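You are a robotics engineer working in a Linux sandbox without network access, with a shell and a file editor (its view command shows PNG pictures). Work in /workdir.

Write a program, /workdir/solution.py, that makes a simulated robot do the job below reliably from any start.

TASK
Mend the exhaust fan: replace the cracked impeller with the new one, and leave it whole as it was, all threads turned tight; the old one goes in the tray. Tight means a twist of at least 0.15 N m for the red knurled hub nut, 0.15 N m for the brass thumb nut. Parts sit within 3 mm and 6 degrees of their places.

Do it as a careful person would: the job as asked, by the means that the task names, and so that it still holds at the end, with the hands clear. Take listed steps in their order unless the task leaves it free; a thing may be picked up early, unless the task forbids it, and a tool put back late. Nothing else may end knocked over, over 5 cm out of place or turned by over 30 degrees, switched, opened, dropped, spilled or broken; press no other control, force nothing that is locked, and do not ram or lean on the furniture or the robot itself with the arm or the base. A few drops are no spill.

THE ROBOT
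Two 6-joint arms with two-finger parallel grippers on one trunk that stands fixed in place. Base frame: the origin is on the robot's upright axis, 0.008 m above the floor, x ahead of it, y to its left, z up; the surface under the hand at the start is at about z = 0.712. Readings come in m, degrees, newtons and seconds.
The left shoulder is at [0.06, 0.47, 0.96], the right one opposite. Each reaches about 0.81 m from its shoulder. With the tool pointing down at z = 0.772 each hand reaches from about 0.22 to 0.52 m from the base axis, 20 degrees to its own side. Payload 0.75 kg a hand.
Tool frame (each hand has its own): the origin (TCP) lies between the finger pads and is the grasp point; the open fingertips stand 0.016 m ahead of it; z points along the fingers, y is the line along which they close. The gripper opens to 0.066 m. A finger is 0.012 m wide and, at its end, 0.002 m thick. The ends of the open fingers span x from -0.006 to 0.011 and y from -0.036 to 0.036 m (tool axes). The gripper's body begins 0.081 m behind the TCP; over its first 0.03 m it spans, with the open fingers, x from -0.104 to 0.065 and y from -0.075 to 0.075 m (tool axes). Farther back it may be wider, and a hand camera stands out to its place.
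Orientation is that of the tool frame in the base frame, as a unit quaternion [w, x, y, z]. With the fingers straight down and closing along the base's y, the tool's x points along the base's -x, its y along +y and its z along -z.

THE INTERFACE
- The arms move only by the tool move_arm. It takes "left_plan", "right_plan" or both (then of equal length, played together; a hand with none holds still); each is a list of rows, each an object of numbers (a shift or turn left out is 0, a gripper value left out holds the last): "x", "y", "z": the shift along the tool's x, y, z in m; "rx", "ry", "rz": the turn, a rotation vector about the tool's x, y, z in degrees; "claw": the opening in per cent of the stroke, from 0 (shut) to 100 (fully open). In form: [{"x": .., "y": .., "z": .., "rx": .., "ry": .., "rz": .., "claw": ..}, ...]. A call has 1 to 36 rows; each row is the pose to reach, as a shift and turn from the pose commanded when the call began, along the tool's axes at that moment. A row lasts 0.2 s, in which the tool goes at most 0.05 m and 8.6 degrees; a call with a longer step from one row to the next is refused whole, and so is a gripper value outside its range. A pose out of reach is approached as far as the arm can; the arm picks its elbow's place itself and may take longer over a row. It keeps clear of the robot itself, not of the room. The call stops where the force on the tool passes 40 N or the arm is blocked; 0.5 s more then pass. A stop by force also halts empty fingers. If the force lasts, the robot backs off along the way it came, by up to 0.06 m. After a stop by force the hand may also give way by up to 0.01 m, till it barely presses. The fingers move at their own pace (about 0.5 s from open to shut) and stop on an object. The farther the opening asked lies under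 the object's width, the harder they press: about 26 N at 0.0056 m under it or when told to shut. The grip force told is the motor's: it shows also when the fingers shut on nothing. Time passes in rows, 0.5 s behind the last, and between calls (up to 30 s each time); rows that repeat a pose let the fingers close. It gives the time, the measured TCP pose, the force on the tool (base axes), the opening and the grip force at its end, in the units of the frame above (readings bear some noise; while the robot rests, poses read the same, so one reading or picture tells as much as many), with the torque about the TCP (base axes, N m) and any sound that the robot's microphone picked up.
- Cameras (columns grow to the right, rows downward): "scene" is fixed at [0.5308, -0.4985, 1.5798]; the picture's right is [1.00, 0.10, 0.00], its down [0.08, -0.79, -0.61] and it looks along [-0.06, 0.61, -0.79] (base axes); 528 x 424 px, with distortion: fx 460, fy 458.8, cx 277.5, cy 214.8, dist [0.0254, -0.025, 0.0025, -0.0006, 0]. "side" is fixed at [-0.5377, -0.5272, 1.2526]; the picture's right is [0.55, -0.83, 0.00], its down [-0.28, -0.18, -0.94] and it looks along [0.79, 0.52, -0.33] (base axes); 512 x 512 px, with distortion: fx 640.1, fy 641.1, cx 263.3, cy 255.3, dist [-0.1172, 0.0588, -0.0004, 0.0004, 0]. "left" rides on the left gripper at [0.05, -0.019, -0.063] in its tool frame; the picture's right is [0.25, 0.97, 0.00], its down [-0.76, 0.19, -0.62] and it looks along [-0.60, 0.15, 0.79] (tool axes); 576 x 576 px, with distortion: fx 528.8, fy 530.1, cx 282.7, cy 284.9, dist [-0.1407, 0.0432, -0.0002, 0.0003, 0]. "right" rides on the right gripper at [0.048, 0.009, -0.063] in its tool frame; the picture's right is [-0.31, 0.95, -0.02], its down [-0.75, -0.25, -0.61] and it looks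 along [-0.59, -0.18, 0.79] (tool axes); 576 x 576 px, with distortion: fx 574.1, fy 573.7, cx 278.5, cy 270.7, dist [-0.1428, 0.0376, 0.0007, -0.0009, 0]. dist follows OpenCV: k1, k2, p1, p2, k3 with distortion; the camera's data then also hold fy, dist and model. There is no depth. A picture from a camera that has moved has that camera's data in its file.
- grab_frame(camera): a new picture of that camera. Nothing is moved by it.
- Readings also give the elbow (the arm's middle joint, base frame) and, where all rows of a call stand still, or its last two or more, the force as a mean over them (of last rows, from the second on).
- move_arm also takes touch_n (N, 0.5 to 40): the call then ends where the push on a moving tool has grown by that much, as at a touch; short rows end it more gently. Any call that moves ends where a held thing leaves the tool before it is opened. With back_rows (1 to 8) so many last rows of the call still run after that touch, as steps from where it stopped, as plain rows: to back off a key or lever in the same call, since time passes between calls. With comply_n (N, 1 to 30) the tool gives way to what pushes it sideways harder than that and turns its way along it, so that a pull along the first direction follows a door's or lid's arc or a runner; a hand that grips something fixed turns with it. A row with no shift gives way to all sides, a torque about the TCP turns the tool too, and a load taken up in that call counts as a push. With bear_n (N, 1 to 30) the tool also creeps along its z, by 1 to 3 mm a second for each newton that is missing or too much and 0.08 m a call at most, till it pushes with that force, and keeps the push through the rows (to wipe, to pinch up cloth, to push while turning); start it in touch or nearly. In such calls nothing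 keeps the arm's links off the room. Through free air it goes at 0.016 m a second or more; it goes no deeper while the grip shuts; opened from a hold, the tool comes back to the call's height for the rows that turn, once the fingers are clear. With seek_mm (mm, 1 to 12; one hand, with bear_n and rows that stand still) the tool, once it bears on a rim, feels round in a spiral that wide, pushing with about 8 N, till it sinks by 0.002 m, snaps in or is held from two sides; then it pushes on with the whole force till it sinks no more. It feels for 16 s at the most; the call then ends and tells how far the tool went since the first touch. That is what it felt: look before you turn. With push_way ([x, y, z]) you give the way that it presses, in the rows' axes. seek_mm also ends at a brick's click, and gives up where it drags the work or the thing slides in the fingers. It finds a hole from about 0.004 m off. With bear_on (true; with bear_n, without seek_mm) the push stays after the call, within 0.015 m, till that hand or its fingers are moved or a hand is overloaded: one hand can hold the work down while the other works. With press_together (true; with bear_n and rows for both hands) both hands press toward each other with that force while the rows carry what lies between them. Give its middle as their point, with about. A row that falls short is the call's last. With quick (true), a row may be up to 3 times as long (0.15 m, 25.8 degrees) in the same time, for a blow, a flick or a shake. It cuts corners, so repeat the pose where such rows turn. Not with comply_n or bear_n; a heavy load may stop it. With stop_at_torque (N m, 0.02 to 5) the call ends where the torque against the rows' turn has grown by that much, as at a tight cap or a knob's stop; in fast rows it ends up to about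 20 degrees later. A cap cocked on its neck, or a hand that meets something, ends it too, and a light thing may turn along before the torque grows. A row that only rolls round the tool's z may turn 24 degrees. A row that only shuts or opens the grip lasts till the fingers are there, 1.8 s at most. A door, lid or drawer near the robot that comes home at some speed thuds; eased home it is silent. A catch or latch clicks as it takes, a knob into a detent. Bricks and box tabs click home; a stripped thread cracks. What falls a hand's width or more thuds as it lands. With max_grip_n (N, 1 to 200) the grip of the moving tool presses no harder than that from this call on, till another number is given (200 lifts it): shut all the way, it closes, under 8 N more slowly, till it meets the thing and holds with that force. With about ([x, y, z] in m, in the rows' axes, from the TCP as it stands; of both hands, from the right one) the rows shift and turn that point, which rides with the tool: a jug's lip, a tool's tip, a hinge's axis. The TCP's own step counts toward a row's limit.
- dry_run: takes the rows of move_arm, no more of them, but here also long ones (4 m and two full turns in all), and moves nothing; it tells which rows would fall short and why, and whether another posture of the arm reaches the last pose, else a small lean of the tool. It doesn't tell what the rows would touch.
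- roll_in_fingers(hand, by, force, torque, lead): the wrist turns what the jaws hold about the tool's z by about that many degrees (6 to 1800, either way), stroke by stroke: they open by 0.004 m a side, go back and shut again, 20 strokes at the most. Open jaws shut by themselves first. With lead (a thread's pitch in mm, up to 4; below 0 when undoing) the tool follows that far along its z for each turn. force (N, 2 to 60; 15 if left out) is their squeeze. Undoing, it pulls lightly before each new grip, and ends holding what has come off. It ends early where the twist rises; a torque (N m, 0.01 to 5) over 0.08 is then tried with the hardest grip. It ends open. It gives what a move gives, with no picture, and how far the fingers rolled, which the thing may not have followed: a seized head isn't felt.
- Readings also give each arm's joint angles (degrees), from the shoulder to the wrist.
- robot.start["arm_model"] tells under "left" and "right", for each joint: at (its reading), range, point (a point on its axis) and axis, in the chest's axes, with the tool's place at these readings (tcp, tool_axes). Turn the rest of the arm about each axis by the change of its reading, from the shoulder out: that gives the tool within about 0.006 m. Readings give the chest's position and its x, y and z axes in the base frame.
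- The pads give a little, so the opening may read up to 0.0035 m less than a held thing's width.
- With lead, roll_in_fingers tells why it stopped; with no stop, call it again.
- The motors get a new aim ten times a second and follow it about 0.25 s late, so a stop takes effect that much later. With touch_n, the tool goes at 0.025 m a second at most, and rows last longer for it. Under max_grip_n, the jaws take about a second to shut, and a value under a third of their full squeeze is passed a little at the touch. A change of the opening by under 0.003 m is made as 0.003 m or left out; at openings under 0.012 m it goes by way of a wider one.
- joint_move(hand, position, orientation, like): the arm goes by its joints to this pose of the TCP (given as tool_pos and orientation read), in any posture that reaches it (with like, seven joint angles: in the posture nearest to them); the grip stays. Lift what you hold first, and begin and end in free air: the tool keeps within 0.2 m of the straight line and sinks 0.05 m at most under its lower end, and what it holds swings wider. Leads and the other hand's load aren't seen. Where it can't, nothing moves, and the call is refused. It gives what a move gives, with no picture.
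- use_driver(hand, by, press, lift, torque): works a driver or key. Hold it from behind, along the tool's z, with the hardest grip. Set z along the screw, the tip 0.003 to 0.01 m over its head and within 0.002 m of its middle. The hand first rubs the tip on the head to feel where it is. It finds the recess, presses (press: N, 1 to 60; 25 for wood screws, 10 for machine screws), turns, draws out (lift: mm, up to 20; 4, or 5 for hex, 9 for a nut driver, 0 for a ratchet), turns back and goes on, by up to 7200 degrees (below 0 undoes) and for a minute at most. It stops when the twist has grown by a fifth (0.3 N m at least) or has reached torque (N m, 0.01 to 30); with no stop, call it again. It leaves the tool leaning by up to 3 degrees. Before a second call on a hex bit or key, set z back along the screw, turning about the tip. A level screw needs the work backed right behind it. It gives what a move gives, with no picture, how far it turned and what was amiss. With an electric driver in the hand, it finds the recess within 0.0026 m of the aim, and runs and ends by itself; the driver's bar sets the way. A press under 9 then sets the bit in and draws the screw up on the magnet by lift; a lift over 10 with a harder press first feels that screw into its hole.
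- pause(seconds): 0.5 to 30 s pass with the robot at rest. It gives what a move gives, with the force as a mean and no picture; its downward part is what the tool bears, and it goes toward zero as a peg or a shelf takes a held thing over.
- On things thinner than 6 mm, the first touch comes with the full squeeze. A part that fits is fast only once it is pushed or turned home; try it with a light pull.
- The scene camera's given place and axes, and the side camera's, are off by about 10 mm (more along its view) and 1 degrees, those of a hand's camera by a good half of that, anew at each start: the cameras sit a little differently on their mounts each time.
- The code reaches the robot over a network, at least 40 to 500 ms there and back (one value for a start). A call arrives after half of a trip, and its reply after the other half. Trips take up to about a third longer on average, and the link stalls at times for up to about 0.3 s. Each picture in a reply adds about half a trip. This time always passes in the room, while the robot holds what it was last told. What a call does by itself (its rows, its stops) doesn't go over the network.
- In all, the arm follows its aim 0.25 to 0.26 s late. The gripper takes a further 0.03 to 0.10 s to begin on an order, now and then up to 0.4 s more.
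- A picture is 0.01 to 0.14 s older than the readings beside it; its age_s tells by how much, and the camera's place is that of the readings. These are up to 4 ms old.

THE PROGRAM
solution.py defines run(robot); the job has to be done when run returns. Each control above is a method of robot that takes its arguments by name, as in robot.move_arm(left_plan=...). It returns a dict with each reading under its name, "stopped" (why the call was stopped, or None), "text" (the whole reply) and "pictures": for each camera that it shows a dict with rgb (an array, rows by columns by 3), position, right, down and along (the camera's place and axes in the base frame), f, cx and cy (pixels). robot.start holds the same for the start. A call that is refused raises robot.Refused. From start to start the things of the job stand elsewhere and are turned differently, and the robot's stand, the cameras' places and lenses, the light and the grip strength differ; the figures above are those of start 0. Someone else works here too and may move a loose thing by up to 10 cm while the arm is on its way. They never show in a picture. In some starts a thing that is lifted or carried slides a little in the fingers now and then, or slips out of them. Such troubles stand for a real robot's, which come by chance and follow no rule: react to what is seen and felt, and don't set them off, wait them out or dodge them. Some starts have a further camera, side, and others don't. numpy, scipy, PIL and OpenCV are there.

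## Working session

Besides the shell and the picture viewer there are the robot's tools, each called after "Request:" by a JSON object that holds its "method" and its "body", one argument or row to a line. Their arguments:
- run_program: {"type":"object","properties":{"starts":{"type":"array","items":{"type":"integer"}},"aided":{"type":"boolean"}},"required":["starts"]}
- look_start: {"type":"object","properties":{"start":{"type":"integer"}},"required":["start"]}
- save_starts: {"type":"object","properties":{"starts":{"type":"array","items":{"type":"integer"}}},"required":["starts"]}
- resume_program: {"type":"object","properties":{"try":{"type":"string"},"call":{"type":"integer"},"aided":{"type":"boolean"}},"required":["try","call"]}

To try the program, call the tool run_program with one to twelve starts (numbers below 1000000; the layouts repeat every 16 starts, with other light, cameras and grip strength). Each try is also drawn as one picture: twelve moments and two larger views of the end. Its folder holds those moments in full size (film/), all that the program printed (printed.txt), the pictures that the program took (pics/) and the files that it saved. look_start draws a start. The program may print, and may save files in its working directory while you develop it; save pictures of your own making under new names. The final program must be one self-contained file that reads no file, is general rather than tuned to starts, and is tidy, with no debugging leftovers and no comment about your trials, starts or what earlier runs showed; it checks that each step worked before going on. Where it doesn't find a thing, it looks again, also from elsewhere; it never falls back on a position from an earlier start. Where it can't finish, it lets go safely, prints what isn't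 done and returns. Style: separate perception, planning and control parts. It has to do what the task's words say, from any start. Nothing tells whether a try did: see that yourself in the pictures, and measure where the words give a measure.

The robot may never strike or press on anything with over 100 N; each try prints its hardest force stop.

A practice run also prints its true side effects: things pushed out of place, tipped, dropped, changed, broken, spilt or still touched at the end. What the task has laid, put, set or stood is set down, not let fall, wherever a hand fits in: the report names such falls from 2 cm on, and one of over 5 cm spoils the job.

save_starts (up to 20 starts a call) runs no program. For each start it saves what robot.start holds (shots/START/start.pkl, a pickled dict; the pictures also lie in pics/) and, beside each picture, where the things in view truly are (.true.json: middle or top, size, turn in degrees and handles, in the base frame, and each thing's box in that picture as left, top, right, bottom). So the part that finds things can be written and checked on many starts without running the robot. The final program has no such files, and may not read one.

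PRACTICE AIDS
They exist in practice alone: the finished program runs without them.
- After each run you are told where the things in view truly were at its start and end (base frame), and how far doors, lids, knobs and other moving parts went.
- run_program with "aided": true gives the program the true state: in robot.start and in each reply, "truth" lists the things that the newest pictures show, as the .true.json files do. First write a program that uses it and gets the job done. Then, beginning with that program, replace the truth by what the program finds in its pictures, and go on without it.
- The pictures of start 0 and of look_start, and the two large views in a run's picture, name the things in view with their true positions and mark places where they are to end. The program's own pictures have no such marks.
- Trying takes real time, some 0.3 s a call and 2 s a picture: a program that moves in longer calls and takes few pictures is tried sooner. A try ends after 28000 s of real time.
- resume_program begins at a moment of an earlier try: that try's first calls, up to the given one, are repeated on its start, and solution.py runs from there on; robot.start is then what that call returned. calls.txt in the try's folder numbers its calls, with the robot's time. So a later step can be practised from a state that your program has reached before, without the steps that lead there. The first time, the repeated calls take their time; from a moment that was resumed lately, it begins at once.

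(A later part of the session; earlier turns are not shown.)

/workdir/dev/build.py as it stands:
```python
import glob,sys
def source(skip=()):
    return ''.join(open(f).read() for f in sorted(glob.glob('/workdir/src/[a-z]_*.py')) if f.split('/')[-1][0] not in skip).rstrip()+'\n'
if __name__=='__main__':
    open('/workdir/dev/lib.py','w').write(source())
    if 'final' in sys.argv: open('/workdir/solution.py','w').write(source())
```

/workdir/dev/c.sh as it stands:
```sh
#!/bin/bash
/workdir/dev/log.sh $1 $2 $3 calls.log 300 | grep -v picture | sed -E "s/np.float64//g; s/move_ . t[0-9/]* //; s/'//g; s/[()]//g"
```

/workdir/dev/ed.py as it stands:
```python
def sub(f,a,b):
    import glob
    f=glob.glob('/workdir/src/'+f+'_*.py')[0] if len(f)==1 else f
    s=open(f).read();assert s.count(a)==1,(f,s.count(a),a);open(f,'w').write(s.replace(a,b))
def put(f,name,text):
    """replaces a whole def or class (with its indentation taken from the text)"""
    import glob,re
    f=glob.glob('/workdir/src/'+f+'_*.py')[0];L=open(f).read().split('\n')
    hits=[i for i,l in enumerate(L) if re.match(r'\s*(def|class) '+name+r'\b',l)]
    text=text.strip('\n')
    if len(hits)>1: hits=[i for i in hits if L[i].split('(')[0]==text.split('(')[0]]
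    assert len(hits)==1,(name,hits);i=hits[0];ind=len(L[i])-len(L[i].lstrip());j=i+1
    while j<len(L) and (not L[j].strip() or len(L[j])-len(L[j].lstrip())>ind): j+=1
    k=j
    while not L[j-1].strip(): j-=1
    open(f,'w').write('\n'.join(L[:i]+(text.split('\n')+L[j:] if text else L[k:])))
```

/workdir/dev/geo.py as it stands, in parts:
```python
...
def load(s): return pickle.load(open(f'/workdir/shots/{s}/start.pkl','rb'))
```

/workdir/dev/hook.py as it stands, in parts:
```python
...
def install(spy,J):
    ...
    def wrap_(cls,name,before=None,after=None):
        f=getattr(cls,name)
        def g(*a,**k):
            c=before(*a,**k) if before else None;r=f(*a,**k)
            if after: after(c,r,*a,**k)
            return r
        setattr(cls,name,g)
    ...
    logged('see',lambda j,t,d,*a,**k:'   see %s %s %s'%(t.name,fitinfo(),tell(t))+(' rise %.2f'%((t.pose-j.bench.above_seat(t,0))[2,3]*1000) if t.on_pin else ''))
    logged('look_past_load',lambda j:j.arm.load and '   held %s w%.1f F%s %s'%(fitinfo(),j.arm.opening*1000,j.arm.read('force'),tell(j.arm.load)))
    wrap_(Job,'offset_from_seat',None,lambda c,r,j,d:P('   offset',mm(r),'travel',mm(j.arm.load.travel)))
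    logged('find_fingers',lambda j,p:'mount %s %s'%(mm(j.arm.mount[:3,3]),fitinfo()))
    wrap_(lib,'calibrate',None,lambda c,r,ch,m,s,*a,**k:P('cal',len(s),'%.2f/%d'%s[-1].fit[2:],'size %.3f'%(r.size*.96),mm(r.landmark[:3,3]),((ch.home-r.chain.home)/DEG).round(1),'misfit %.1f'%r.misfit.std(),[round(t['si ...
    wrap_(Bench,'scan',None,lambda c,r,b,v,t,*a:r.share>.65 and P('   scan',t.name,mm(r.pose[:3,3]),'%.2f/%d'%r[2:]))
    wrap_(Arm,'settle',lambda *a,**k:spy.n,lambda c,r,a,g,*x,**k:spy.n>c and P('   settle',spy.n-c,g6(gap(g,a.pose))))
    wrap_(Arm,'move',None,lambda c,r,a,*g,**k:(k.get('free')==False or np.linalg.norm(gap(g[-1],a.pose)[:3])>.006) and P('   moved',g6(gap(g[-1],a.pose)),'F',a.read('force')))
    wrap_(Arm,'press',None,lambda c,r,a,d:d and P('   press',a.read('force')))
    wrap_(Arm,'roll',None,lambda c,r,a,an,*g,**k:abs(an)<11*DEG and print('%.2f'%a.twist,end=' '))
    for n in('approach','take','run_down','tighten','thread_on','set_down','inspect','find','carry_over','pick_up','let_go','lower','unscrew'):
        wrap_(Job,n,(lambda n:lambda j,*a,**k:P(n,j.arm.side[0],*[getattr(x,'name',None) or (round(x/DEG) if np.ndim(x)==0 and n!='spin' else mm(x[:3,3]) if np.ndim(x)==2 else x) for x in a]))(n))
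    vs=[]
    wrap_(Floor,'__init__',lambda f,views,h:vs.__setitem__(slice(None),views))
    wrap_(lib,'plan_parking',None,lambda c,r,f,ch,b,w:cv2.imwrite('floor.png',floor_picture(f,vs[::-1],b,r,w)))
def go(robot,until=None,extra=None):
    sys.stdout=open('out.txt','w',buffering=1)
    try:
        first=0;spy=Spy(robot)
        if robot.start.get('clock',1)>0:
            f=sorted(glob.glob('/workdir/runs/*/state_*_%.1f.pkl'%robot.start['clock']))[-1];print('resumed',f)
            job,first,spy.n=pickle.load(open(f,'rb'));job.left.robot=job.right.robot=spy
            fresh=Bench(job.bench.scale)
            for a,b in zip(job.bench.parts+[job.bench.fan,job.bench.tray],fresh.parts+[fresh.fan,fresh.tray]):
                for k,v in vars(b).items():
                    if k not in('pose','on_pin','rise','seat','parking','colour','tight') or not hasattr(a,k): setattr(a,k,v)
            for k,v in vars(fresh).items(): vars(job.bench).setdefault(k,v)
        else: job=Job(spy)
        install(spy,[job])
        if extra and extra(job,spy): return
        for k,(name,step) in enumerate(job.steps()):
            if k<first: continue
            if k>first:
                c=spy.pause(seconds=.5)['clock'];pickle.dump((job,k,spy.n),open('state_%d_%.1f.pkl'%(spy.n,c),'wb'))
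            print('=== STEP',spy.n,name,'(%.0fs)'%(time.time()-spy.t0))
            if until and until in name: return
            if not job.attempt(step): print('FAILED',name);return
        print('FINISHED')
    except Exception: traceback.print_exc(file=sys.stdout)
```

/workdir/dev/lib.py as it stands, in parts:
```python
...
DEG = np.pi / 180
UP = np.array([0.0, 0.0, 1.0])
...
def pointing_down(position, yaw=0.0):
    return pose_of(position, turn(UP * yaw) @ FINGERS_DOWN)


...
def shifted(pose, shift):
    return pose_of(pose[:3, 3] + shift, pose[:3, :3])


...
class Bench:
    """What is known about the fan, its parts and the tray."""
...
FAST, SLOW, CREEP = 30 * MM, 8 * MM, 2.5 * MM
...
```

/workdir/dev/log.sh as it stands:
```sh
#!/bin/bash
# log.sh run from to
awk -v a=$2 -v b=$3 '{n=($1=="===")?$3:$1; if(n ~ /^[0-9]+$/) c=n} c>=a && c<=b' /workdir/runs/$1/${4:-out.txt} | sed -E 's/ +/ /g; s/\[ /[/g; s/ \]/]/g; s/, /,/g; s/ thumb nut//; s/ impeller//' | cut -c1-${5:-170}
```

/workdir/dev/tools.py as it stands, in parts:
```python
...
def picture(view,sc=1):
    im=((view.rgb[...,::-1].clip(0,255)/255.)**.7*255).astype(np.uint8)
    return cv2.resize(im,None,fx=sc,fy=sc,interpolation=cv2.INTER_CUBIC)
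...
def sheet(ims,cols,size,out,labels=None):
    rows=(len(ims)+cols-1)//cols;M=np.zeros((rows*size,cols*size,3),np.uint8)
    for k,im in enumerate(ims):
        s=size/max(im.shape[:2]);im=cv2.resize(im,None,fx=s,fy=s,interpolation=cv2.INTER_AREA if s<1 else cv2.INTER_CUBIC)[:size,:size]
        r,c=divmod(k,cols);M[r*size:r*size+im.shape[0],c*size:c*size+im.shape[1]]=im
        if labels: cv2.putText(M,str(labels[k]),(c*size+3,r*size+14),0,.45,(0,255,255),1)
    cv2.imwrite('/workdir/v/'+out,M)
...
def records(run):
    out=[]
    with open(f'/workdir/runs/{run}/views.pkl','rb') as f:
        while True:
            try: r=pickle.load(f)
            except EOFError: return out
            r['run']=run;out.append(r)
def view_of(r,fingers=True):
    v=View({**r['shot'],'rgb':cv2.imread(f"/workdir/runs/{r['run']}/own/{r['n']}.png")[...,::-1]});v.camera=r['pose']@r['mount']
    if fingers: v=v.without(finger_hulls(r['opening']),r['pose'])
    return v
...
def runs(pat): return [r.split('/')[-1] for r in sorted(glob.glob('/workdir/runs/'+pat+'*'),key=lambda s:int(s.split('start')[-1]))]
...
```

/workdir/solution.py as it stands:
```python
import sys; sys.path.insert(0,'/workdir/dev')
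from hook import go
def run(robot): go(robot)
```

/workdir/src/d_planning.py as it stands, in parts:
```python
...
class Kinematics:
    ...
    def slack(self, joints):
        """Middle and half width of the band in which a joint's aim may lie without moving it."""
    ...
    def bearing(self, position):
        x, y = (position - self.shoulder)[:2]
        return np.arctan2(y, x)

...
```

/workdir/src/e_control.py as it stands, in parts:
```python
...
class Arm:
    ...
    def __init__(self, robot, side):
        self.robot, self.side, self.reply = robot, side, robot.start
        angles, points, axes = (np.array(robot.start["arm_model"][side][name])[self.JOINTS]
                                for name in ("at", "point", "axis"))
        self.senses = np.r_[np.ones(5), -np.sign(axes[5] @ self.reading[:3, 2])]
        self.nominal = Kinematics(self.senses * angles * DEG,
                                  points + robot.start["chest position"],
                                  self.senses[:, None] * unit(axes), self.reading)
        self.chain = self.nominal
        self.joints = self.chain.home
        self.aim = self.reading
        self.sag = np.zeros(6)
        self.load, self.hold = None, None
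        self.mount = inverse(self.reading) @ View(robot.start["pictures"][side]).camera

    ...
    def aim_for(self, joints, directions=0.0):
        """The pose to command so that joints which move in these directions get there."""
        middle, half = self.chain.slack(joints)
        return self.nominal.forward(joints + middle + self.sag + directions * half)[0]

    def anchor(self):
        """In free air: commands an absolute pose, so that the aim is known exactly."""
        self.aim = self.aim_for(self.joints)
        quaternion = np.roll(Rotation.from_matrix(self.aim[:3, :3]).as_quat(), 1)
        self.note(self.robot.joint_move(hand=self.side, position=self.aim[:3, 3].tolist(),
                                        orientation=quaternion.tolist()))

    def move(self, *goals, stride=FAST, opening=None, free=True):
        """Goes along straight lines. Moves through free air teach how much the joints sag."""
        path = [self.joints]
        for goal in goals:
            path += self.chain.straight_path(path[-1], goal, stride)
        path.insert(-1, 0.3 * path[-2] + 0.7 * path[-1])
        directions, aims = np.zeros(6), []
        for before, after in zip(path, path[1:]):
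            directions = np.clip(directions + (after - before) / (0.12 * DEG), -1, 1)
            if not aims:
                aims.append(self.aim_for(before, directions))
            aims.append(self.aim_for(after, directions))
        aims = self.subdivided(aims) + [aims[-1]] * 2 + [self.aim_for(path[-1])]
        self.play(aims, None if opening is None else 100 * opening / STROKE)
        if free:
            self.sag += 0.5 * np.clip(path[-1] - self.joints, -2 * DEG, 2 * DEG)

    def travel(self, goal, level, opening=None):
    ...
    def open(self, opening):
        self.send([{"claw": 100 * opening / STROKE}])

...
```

```bash
cd /workdir && bash dev/c.sh 023_start0 477 509 | cut -c1-200; cd dev; python - <<'E'
from tools import *
R=[r for r in records('023_start0') if r['n'] in(486,497,505,508)]
sheet([picture(view_of(r)) for r in R],4,400,'a.png',[r['n'] for r in R])
E
```

```text
478 6 {z: 1.1} [591.6 319. 732.3] j7 -0.4 F [-0.5,-0.1,-1.1] Tz -0.01 w 39.7 0.0 
479 6 {} [589.4 317.7 731.7] j7 -0.3 F [-4.7,0.9,0.6] Tz -0.02 w 39.7 0.0 
480 6 {} [590.7 319.4 732.2] j7 -0.4 F [-2.9,0.5,1.2] Tz 0.07 w 39.7 0.1 
481 1 {claw: 0} {max_grip_n: 20} [590.7 319.4 732.2] j7 -0.4 F [-2.94,0.85,0.38] Tz 0.05 w 23.5 17.6 
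482 7 {z: -14.4} [588.8 320.1 738.6] j7 -0.4 F [6.4,-2.5,-1.0] Tz -0.01 w 23.5 18.9 
483 16 {x: 65.5,y: -119.0,z: -91.6,rx: 1.0,rz: 13.7} [491.9 225.3 833.4] j7 -0.5 F [0.9,-0.4,-0.6] Tz -0.01 w 23.5 17.8 
485 7 {z: 11.4,rz: -12.0} [490.9 226.2 824.9] j7 11.1 F [-3.0,2.7,-1.0] Tz 0.02 w 23.5 18.8 
487 7 {x: -1.6,z: 6.8,rz: 12.1} [493.2 223.4 817.5] j7 -1.3 F [2.9,-2.2,-0.1] Tz 0.0 w 23.5 18.1 
488 6 {} [491.4 224.8 816.6] j7 -1.3 F [-1.9,0.6,-0.1] Tz 0.03 w 23.5 18.1 
489 6 {} [492.6 224.2 816.5] j7 -1.3 F [-4.0,2.0,-0.6] Tz 0.0 w 23.5 18.3 
490 6 {} [493.5 224.9 816.9] j7 -1.5 F [0.7,-0.8,-0.3] Tz 0.02 w 23.5 18.3 
491 6 {} [493.7 225. 816.] j7 -1.5 F [2.8,-1.9,-0.2] Tz -0.01 w 23.5 19.0 
492 4 {x: 4.8,z: 15.7,ry: 1.7} [493.4 225.8 812.6] j7 -1.5 F [-1.6,-0.1,4.0] Tz 0.02 w 23.5 17.9 
493 8 {x: -2.6,z: -7.0,ry: -1.1} [493.6 225.7 812.6] j7 -1.0 F [-1.0,0.9,6.4] Tz -0.01 w 23.5 18.2 
495 3 {x: -5.5,z: -17.3,ry: -1.8} [493.4 226.1 812.8] j7 -1.0 F [1.7,-0.2,-2.5] Tz -0.02 w 23.5 18.1 
496 7 {x: 4.9,y: -1.5,z: 3.3,ry: 2.0,rz: -11.7} [489.7 225.4 817.5] j7 11.1 F [0.5,0.5,-0.5] Tz -0.01 w 23.5 17.9 
498 7 {z: 5.0,rz: 12.0} [491.3 226.3 814.5] j7 -0.4 F [0.1,0.8,-1.1] Tz 0.0 w 23.5 18.2 
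499 6 {} [490.9 226.1 814.5] j7 -0.5 F [-0.5,0.7,-1.1] Tz -0.02 w 23.5 18.3 
500 6 {} [493.3 224.5 816.8] j7 -0.5 F [2.5,-0.7,-0.7] Tz 0.05 w 23.5 18.0 
501 6 {} [492.5 224.2 816.5] j7 -0.5 F [4.4,-2.9,-0.1] Tz 0.02 w 23.5 18.2 
502 6 {} [491.3 226.4 814.3] j7 -0.5 F [-1.1,1.6,-1.7] Tz 0.01 w 23.5 18.0 
503 4 {x: 5.4,z: 15.0,ry: 1.8} [490.9 226.5 812.2] j7 -0.5 F [-2.1,0.1,2.1] Tz 0.0 w 23.5 17.8 
504 8 {x: -4.6,z: -7.0,ry: -1.4} [491.1 225.6 813.] j7 -0.5 F [-5.0,3.5,-0.2] Tz -0.02 w 23.5 17.9 
506 1 {claw: 60.8} [491.8 224.6 812.9] j7 -0.5 F [-0.27,-0.11,0.22] Tz -0.03 w 40.3 0.0 
507 8 {rz: -166.6} [492. 224.8 812.9] j7 165.4 F [0.2,0.6,0.4] Tz -0.03 w 40.3 0.0 
509 1 {claw: 66.7} [492.2 224.3 812.9] j7 165.6 F [0.11,0.17,0.92] Tz -0.02 w 44.4 0.0 
```

View /workdir/v/a.png

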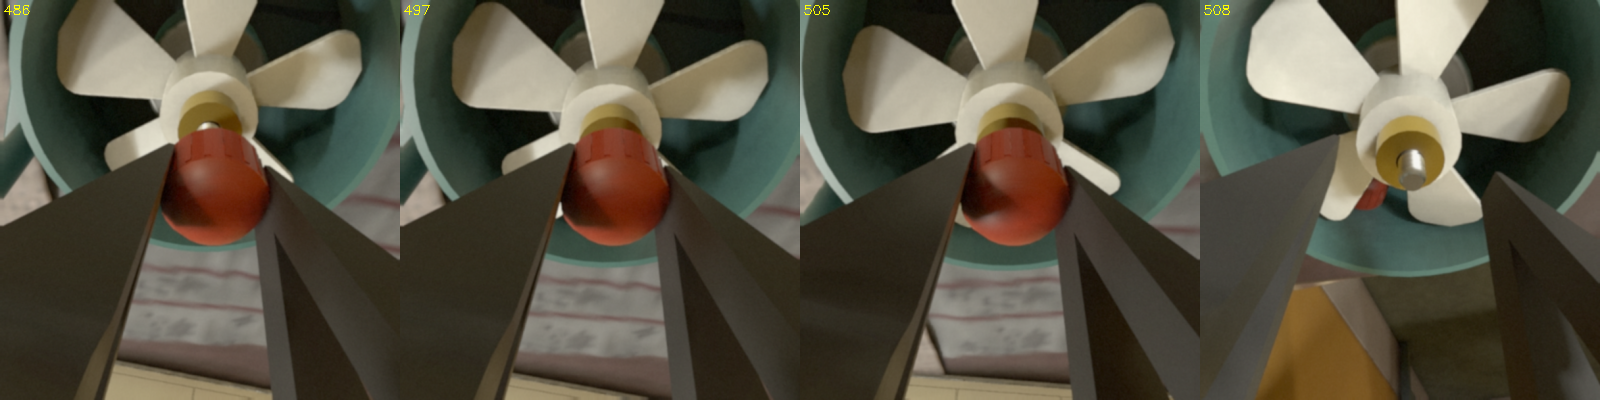

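```bash
cd /workdir && python - <<'E'
import sys;sys.path.insert(0,'dev')
from ed import *
sub('e',"        self.sag = np.zeros(6)\n","        self.sag, self.drag = np.zeros(6), np.zeros(6)\n")
sub('e',"joints + middle + self.sag + directions * half)[0]","joints + middle + self.sag + directions * (half + self.drag))[0]")
sub('e',"""            self.sag += 0.5 * np.clip(path[-1] - self.joints, -2 * DEG, 2 * DEG)
""","""            self.learn(path[-1], directions)

    def learn(self, wanted, directions):
        shortfall = np.clip(wanted - self.joints, -1.5 * DEG, 1.5 * DEG)
        self.sag += 0.35 * shortfall
        self.drag += 0.2 * shortfall * directions
""")
sub('/workdir/dev/hook.py',"    wrap_(Arm,'press',","""    j0=[0]
    wrap_(Arm,'move',lambda a,*g,**k:j0.__setitem__(0,a.joints))
    wrap_(Arm,'learn',lambda a,w,d:pickle.dump(dict(n=spy.n,side=a.side,before=j0[0],wanted=w,after=a.joints,d=d,sag=a.sag.copy(),drag=a.drag.copy(),slack=a.chain.slack(w),pose=a.pose,load=a.load and a.load.name),open('moves.pkl','ab')))
    wrap_(Arm,'press',""")
sub('/workdir/dev/hook.py',"            fresh=Bench(job.bench.scale)","            for a in(job.left,job.right): vars(a).setdefault('drag',np.zeros(6))\n            fresh=Bench(job.bench.scale)")
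open('solution.py','w').write('''import sys; sys.path.insert(0,'/workdir/dev')
from hook import *
def extra(job,spy):
    a=job.left;a.anchor();rng=np.random.default_rng(0)
    for p in ((.49,.22,.86),(.36,.3,.86),(.55,.35,.86),(.42,.15,.86)):
        g0=pointing_down(p,a.chain.bearing(np.array(p)))
        for k in range(3):
            a.move(shifted(g0,(.03+.02*k)*UP));g=shifted(g0,rng.normal(size=3)*.002);a.move(shifted(g,.005*UP),stride=SLOW)
            for i in range(5): a.move(g,stride=SLOW)
    return True
def run(robot): go(robot,extra=extra)
''')
E
python dev/build.py
```

```text
(no output)
```

Request:
{"method": "run_program", "body": {
  "starts": [0,3,6,14],
  "aided": true
}}

```text
start 0: the program ran to its end; ended at 195 s after 85 calls; force stops 0; side effects: none; picture: runs/024_start0/film.png
truly, at the start (base frame, m): new impeller middle [0.441, 0.078, 0.727], turned 40.0 degrees; brass collar middle [0.526, 0.205, 0.778], turned -118.0 degrees; wire guard middle [0.526, 0.205, 0.798], turned -73.0 degrees; red knurled hub nut middle [0.526, 0.205, 0.793], turned -118.0 degrees; brass thumb nut middle [0.497, 0.299, 0.785], turned -118.0 degrees; brass thumb nut middle [0.556, 0.11, 0.785], turned -118.0 degrees; cracked impeller middle [0.525, 0.202, 0.759], turned -118.0 degrees; fan scrap top [0.387, -0.118, 0.716], turned -81.0 degrees; green exhaust fan middle [0.526, 0.205, 0.753], turned -118.0 degrees; tray middle [0.387, -0.118, 0.722], turned -81.0 degrees; batten holder middle [0.579, -0.122, 0.733], turned -103.0 degrees; see-through carrier bag middle [0.59, -0.179, 0.77]
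truly, at the end (base frame, m): new impeller middle [0.441, 0.078, 0.727], turned 40.0 degrees; brass collar middle [0.526, 0.205, 0.778], turned -118.0 degrees; wire guard middle [0.526, 0.205, 0.798], turned -73.0 degrees; red knurled hub nut middle [0.526, 0.205, 0.793], turned -118.0 degrees; brass thumb nut middle [0.497, 0.299, 0.785], turned -118.0 degrees; brass thumb nut middle [0.556, 0.11, 0.785], turned -118.0 degrees; cracked impeller middle [0.525, 0.202, 0.759], turned -118.0 degrees; fan scrap top [0.387, -0.118, 0.716], turned -81.0 degrees; green exhaust fan middle [0.526, 0.205, 0.753], turned -118.0 degrees; tray middle [0.387, -0.118, 0.722], turned -81.0 degrees; wide yellow tape roll middle [0.636, -0.066, 0.742], turned -103.0 degrees; batten holder middle [0.579, -0.122, 0.733], turned -103.0 degrees; see-through carrier bag middle [0.59, -0.179, 0.77]; batten holder middle [0.562, -0.188, 0.733], turned -103.0 degrees; ceiling rose middle [0.686, -0.119, 0.728], turned -103.0 degrees; ceiling rose middle [0.654, -0.183, 0.766], turned -102.0 degrees

start 3: the program ran to its end; ended at 198 s after 85 calls; force stops 0; side effects: none; picture: runs/024_start3/film.png
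truly, at the start (base frame, m): new impeller middle [0.344, 0.008, 0.732], turned -30.0 degrees; brass collar middle [0.454, 0.201, 0.782], turned -100.0 degrees; wire guard middle [0.454, 0.201, 0.801], turned -55.0 degrees; red knurled hub nut middle [0.454, 0.201, 0.796], turned -100.0 degrees; brass thumb nut middle [0.398, 0.28, 0.788], turned -100.0 degrees; brass thumb nut middle [0.51, 0.122, 0.788], turned -100.0 degrees; cracked impeller middle [0.454, 0.198, 0.763], turned -100.0 degrees; fan scrap top [0.34, -0.151, 0.721], turned -89.0 degrees; tray middle [0.34, -0.151, 0.727], turned -89.0 degrees; green exhaust fan middle [0.454, 0.201, 0.757], turned -100.0 degrees; batten holder middle [0.533, -0.163, 0.738], turned -101.0 degrees; see-through carrier bag middle [0.545, -0.22, 0.775]; wide yellow tape roll middle [0.589, -0.104, 0.746], turned -101.0 degrees; batten holder middle [0.518, -0.23, 0.738], turned -101.0 degrees; ceiling rose middle [0.609, -0.223, 0.772], turned -101.0 degrees; screw box middle [0.513, -0.302, 0.734], turned -95.0 degrees
truly, at the end (base frame, m): new impeller middle [0.344, 0.008, 0.732], turned -30.0 degrees; brass collar middle [0.454, 0.201, 0.782], turned -100.0 degrees; wire guard middle [0.454, 0.201, 0.801], turned -55.0 degrees; red knurled hub nut middle [0.454, 0.201, 0.796], turned -100.0 degrees; brass thumb nut middle [0.398, 0.28, 0.788], turned -100.0 degrees; brass thumb nut middle [0.51, 0.122, 0.788], turned -100.0 degrees; cracked impeller middle [0.454, 0.198, 0.763], turned -100.0 degrees; fan scrap top [0.34, -0.151, 0.721], turned -89.0 degrees; green exhaust fan middle [0.454, 0.201, 0.757], turned -100.0 degrees; tray middle [0.34, -0.151, 0.727], turned -89.0 degrees; wide yellow tape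 roll middle [0.589, -0.104, 0.746], turned -101.0 degrees; batten holder middle [0.533, -0.163, 0.738], turned -101.0 degrees; see-through carrier bag middle [0.545, -0.22, 0.775]; batten holder middle [0.518, -0.23, 0.738], turned -101.0 degrees; ceiling rose middle [0.609, -0.223, 0.772], turned -101.0 degrees; screw box middle [0.513, -0.302, 0.734], turned -95.0 degrees

start 6: the program ran to its end; ended at 186 s after 85 calls; force stops 0; side effects: none; picture: runs/024_start6/film.png
truly, at the start (base frame, m): new impeller middle [0.318, -0.097, 0.74], turned -44.0 degrees; wire guard middle [0.36, 0.306, 0.809], turned -42.0 degrees; red knurled hub nut middle [0.36, 0.306, 0.805], turned -87.0 degrees; brass thumb nut middle [0.287, 0.372, 0.797], turned -87.0 degrees; brass thumb nut middle [0.432, 0.24, 0.797], turned -87.0 degrees; cracked impeller middle [0.36, 0.303, 0.771], turned -87.0 degrees; fan scrap top [0.327, 0.106, 0.729], turned -78.0 degrees; green exhaust fan middle [0.36, 0.306, 0.765], turned -87.0 degrees; tray middle [0.327, 0.106, 0.734], turned -78.0 degrees; see-through carrier bag middle [0.539, -0.063, 0.783]; batten holder middle [0.513, -0.011, 0.747], turned -88.0 degrees; exhaust fan leaflet middle [0.651, 0.478, 0.858], turned -82.0 degrees; batten holder middle [0.514, -0.08, 0.747], turned -88.0 degrees; wide yellow tape roll middle [0.554, 0.059, 0.758], turned -88.0 degrees; screw box middle [0.525, -0.151, 0.743], turned -83.0 degrees; ceiling rose middle [0.601, -0.052, 0.779], turned -88.0 degrees
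truly, at the end (base frame, m): new impeller middle [0.318, -0.097, 0.74], turned -44.0 degrees; wire guard middle [0.36, 0.306, 0.809], turned -42.0 degrees; red knurled hub nut middle [0.36, 0.306, 0.805], turned -87.0 degrees; brass thumb nut middle [0.287, 0.372, 0.797], turned -87.0 degrees; brass thumb nut middle [0.432, 0.24, 0.797], turned -87.0 degrees; cracked impeller middle [0.36, 0.303, 0.771], turned -87.0 degrees; fan scrap top [0.327, 0.106, 0.729], turned -78.0 degrees; tray middle [0.327, 0.106, 0.734], turned -78.0 degrees; wide yellow tape roll middle [0.554, 0.059, 0.758], turned -88.0 degrees; green exhaust fan middle [0.36, 0.306, 0.765], turned -87.0 degrees; batten holder middle [0.513, -0.011, 0.747], turned -88.0 degrees; see-through carrier bag middle [0.539, -0.063, 0.783]; ceiling rose middle [0.615, 0.018, 0.741], turned -88.0 degrees; batten holder middle [0.514, -0.08, 0.747], turned -88.0 degrees; ceiling rose middle [0.601, -0.052, 0.779], turned -88.0 degrees; junction box middle [0.608, -0.054, 0.744], turned -108.0 degrees

start 14: the program ran to its end; ended at 173 s after 85 calls; force stops 0; side effects: none; picture: runs/024_start14/film.png
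truly, at the start (base frame, m): new impeller middle [0.457, -0.009, 0.734], turned -110.0 degrees; brass collar middle [0.5, 0.154, 0.783], turned -119.0 degrees; wire guard middle [0.5, 0.154, 0.801], turned -74.0 degrees; red knurled hub nut middle [0.5, 0.154, 0.797], turned -119.0 degrees; brass thumb nut middle [0.474, 0.244, 0.789], turned -119.0 degrees; brass thumb nut middle [0.527, 0.063, 0.789], turned -119.0 degrees; cracked impeller middle [0.499, 0.151, 0.764], turned -119.0 degrees; fan scrap top [0.336, -0.172, 0.723], turned -104.0 degrees; tray middle [0.336, -0.172, 0.729], turned -104.0 degrees; green exhaust fan middle [0.5, 0.154, 0.758], turned -119.0 degrees; batten holder middle [0.552, -0.201, 0.742], turned -102.0 degrees; see-through carrier bag middle [0.564, -0.258, 0.778]; wide yellow tape roll middle [0.609, -0.145, 0.749], turned -103.0 degrees; batten holder middle [0.535, -0.268, 0.742], turned -102.0 degrees; ceiling rose middle [0.627, -0.263, 0.772], turned -102.0 degrees; screw box middle [0.528, -0.339, 0.737], turned -97.0 degrees
truly, at the end (base frame, m): new impeller middle [0.457, -0.009, 0.734], turned -110.0 degrees; brass collar middle [0.5, 0.154, 0.783], turned -119.0 degrees; wire guard middle [0.5, 0.154, 0.801], turned -74.0 degrees; red knurled hub nut middle [0.5, 0.154, 0.797], turned -119.0 degrees; brass thumb nut middle [0.474, 0.244, 0.789], turned -119.0 degrees; brass thumb nut middle [0.527, 0.063, 0.789], turned -119.0 degrees; cracked impeller middle [0.499, 0.151, 0.764], turned -119.0 degrees; fan scrap top [0.336, -0.172, 0.723], turned -104.0 degrees; green exhaust fan middle [0.5, 0.154, 0.758], turned -119.0 degrees; tray middle [0.336, -0.172, 0.729], turned -104.0 degrees; batten holder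 middle [0.552, -0.201, 0.742], turned -102.0 degrees; see-through carrier bag middle [0.564, -0.258, 0.778]; wide yellow tape roll middle [0.609, -0.145, 0.749], turned -103.0 degrees; batten holder middle [0.535, -0.268, 0.742], turned -102.0 degrees; exhaust fan leaflet middle [0.803, 0.124, 0.852], turned -112.0 degrees; ceiling rose middle [0.627, -0.263, 0.772], turned -102.0 degrees
```

```bash
cd /workdir/dev && cat > t30.py <<'E'
from tools import *
def moves(run):
    out=[]
    with open(f'/workdir/runs/{run}/moves.pkl','rb') as f:
        while True:
            try: out.append(pickle.load(f))
            except EOFError: return out
if __name__=='__main__':
  for m in moves(sys.argv[1])[int(sys.argv[2]):int(sys.argv[3])]:
    s=''
    for j in (0,1,2,4):
        edge=m['wanted'][j]+m['slack'][0][j]+m['sag'][j]+m['d'][j]*(m['slack'][1][j]+m['drag'][j])
        s+=' | %5.2f %5.2f lead %5.2f'%tuple(np.array([(m['wanted']-m['before'])[j],(m['after']-m['before'])[j],edge-m['after'][j]]).clip(-9*DEG,9*DEG)/DEG)
    print(m['n'],s)
E
python t30.py 024_start0 0 22;python t30.py 024_start14 7 22
```

```text
2  |  7.18  7.08 lead  0.23 |  9.00  9.00 lead -0.05 | -9.00 -9.00 lead -0.87 | -9.00 -9.00 lead -0.35
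3  |  0.11  0.20 lead  0.09 |  2.09  1.93 lead -0.06 |  1.47  1.74 lead -0.19 | -3.64 -3.61 lead -0.33
4  | -0.08 -0.05 lead -0.12 |  0.54  0.79 lead -0.39 |  0.09  0.03 lead -0.11 | -0.77 -0.71 lead -0.37
5  | -0.03 -0.05 lead -0.03 | -0.25  0.04 lead -2.79 |  0.06 -0.18 lead  0.01 | -0.06 -0.00 lead -0.27
6  |  0.02 -0.05 lead  0.10 | -0.29 -0.23 lead -2.72 |  0.24  0.21 lead  0.09 | -0.06 -0.20 lead -0.09
7  |  0.07  0.01 lead  0.17 | -0.06 -0.01 lead -2.16 |  0.03  0.01 lead -0.19 |  0.14 -0.11 lead  0.46
8  |  0.06 -0.02 lead  0.20 | -0.06  0.04 lead -2.17 |  0.02 -0.06 lead -0.14 |  0.26  0.25 lead  0.35
9  |  0.07  0.19 lead  0.06 | -3.33 -3.85 lead -2.23 | -4.05 -3.50 lead -1.20 |  7.38  7.35 lead  0.38
10  | -0.02  0.00 lead -0.01 |  3.49  3.55 lead -0.35 |  3.14  3.02 lead  0.16 | -6.64 -6.57 lead -0.32
11  | -0.02  0.03 lead -0.05 |  0.32  0.08 lead -0.08 |  0.47  0.72 lead -0.14 | -0.79 -0.91 lead -0.18
12  | -0.05 -0.08 lead -0.02 |  0.24  0.31 lead -0.26 | -0.25 -0.63 lead -0.58 |  0.12  0.55 lead -0.06
13  |  0.03  0.04 lead  0.04 | -0.07 -0.03 lead -2.03 |  0.39  0.38 lead  0.03 | -0.43 -0.69 lead -0.04
14  | -0.01  0.00 lead -0.01 | -0.04  0.03 lead -1.78 |  0.00 -0.05 lead -0.30 |  0.26  0.02 lead  0.42
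15  | -0.02 -0.06 lead  0.04 | -0.07 -0.00 lead -2.05 |  0.05  0.00 lead -0.14 |  0.24  0.30 lead  0.25
16  | -0.05 -0.05 lead -0.03 | -4.37 -4.35 lead -2.55 | -6.29 -6.19 lead -0.82 |  9.00  9.00 lead  0.15
17  | -0.34 -0.29 lead -0.17 |  4.18  4.22 lead -0.31 |  5.84  5.79 lead  0.10 | -9.00 -9.00 lead -0.05
18  | -0.05 -0.06 lead -0.05 |  0.34  0.47 lead -0.42 |  0.40  0.37 lead  0.10 | -0.63 -0.37 lead -0.35
19  |  0.00 -0.01 lead  0.04 | -0.13 -0.04 lead -2.65 |  0.02  0.16 lead -0.39 | -0.26 -0.37 lead -0.13
20  |  0.02 -0.06 lead  0.12 | -0.09  0.00 lead -2.38 | -0.13 -0.50 lead -0.45 |  0.11  0.25 lead  0.04
21  |  0.08  0.01 lead  0.23 | -0.09  0.03 lead -2.47 |  0.36  0.30 lead  0.16 | -0.14 -0.22 lead -0.12
22  |  0.07  0.01 lead  0.23 | -0.11  0.01 lead -2.79 |  0.06 -0.01 lead  0.03 |  0.08  0.12 lead  0.05
23  | -0.24 -0.06 lead -0.26 | -9.00 -9.00 lead -1.98 |  9.00  9.00 lead -0.09 | -9.00 -9.00 lead  0.19
9  | -0.03 -0.04 lead -0.02 | -3.19 -2.88 lead -2.74 | -4.30 -4.29 lead -0.74 |  7.49  7.50 lead  0.02
10  |  0.11  0.13 lead  0.07 |  2.66  2.61 lead -0.14 |  3.68  3.63 lead -0.12 | -6.67 -6.69 lead -0.04
11  | -0.02 -0.01 lead -0.04 |  0.43  0.31 lead -0.04 |  0.40  0.62 lead -0.36 | -0.72 -0.85 lead  0.09
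12  | -0.01  0.02 lead -0.05 |  0.12  0.32 lead -0.29 | -0.22 -0.16 lead -0.82 |  0.13  0.01 lead  0.16
13  | -0.03 -0.01 lead -0.07 | -0.20 -0.13 lead -2.67 | -0.06 -0.17 lead -0.56 |  0.12  0.17 lead  0.06
14  | -0.02  0.00 lead -0.07 | -0.06 -0.00 lead -2.15 |  0.11  0.00 lead -0.15 | -0.05 -0.00 lead  0.01
15  | -0.02 -0.00 lead -0.08 | -0.06  0.04 lead -2.22 |  0.11 -0.08 lead -0.02 | -0.05  0.03 lead -0.04
16  | -0.11 -0.09 lead -0.17 | -4.42 -4.45 lead -2.70 | -6.14 -5.88 lead -0.95 |  9.00  9.00 lead  0.39
17  | -0.36 -0.34 lead -0.19 |  4.24  4.28 lead -0.29 |  5.67  5.59 lead -0.05 | -9.00 -9.00 lead -0.11
18  | -0.03 -0.01 lead -0.11 |  0.34  0.08 lead -0.01 |  0.42  0.66 lead -0.32 | -0.87 -1.07 lead  0.16
19  | -0.02 -0.02 lead -0.09 |  0.26  0.22 lead -0.09 | -0.24 -0.45 lead -0.65 |  0.20  0.48 lead -0.04
20  | -0.00  0.00 lead -0.08 |  0.04 -0.04 lead -0.84 |  0.21  0.08 lead -0.04 | -0.28 -0.03 lead -0.23
21  | -0.00  0.01 lead -0.09 |  0.09 -0.03 lead -0.32 |  0.14  0.23 lead -0.20 | -0.25 -0.38 lead  0.01
22  | -0.01 -0.01 lead -0.09 |  0.11  0.11 lead -0.09 | -0.10 -0.09 lead -0.69 |  0.13  0.23 lead -0.04
23  | -0.30 -0.53 lead  0.04 | -9.00 -9.00 lead -2.22 |  9.00  9.00 lead  0.31 | -9.00 -9.00 lead -0.15
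```

```bash
cd /workdir/dev && cat > t31.py <<'E'
from t30 import *
for run in runs(sys.argv[1]):
  M=[m for m in moves(run) if m['side']=='left'];s=run[4:]
  for j in range(6):
    s+=' |'
    for d in (1,-1):
      x=[((m['wanted']-m['after']+m['sag']+m['d']*m['drag'])[j])/DEG for m in M if m['d'][j]==d and d*(m['after']-m['before'])[j]>.05*DEG]
      s+=' %5.2f(%.2f)'%(np.mean(x),np.std(x)) if x else ' -'
  print(s)
E
python t31.py 024
```

```text
start0 | -0.04(0.06) -0.02(0.06) |  0.18(0.20) -0.03(0.20) | -0.03(0.24) -0.31(0.25) | -0.14(0.07)  0.15(0.14) |  0.01(0.16) -0.08(0.20) | -0.19(0.18)  0.08(0.17)
start3 |  0.03(0.06)  0.06(0.09) |  0.09(0.12)  0.02(0.10) | -0.23(0.15) -0.24(0.12) | -0.04(0.09)  0.06(0.10) | -0.00(0.14)  0.08(0.14) |  0.03(0.14)  0.02(0.13)
start6 | -0.01(0.08) -0.05(0.08) |  0.13(0.18) -0.03(0.17) | -0.15(0.22) -0.25(0.30) | -0.14(0.09)  0.20(0.07) | -0.01(0.20)  0.01(0.18) | -0.14(0.12) -0.01(0.14)
start14 | -0.02(0.08)  0.03(0.11) |  0.19(0.15) -0.15(0.13) | -0.15(0.17) -0.10(0.21) | -0.00(0.09)  0.09(0.07) | -0.17(0.20)  0.12(0.15) | -0.01(0.14)  0.20(0.19)
```

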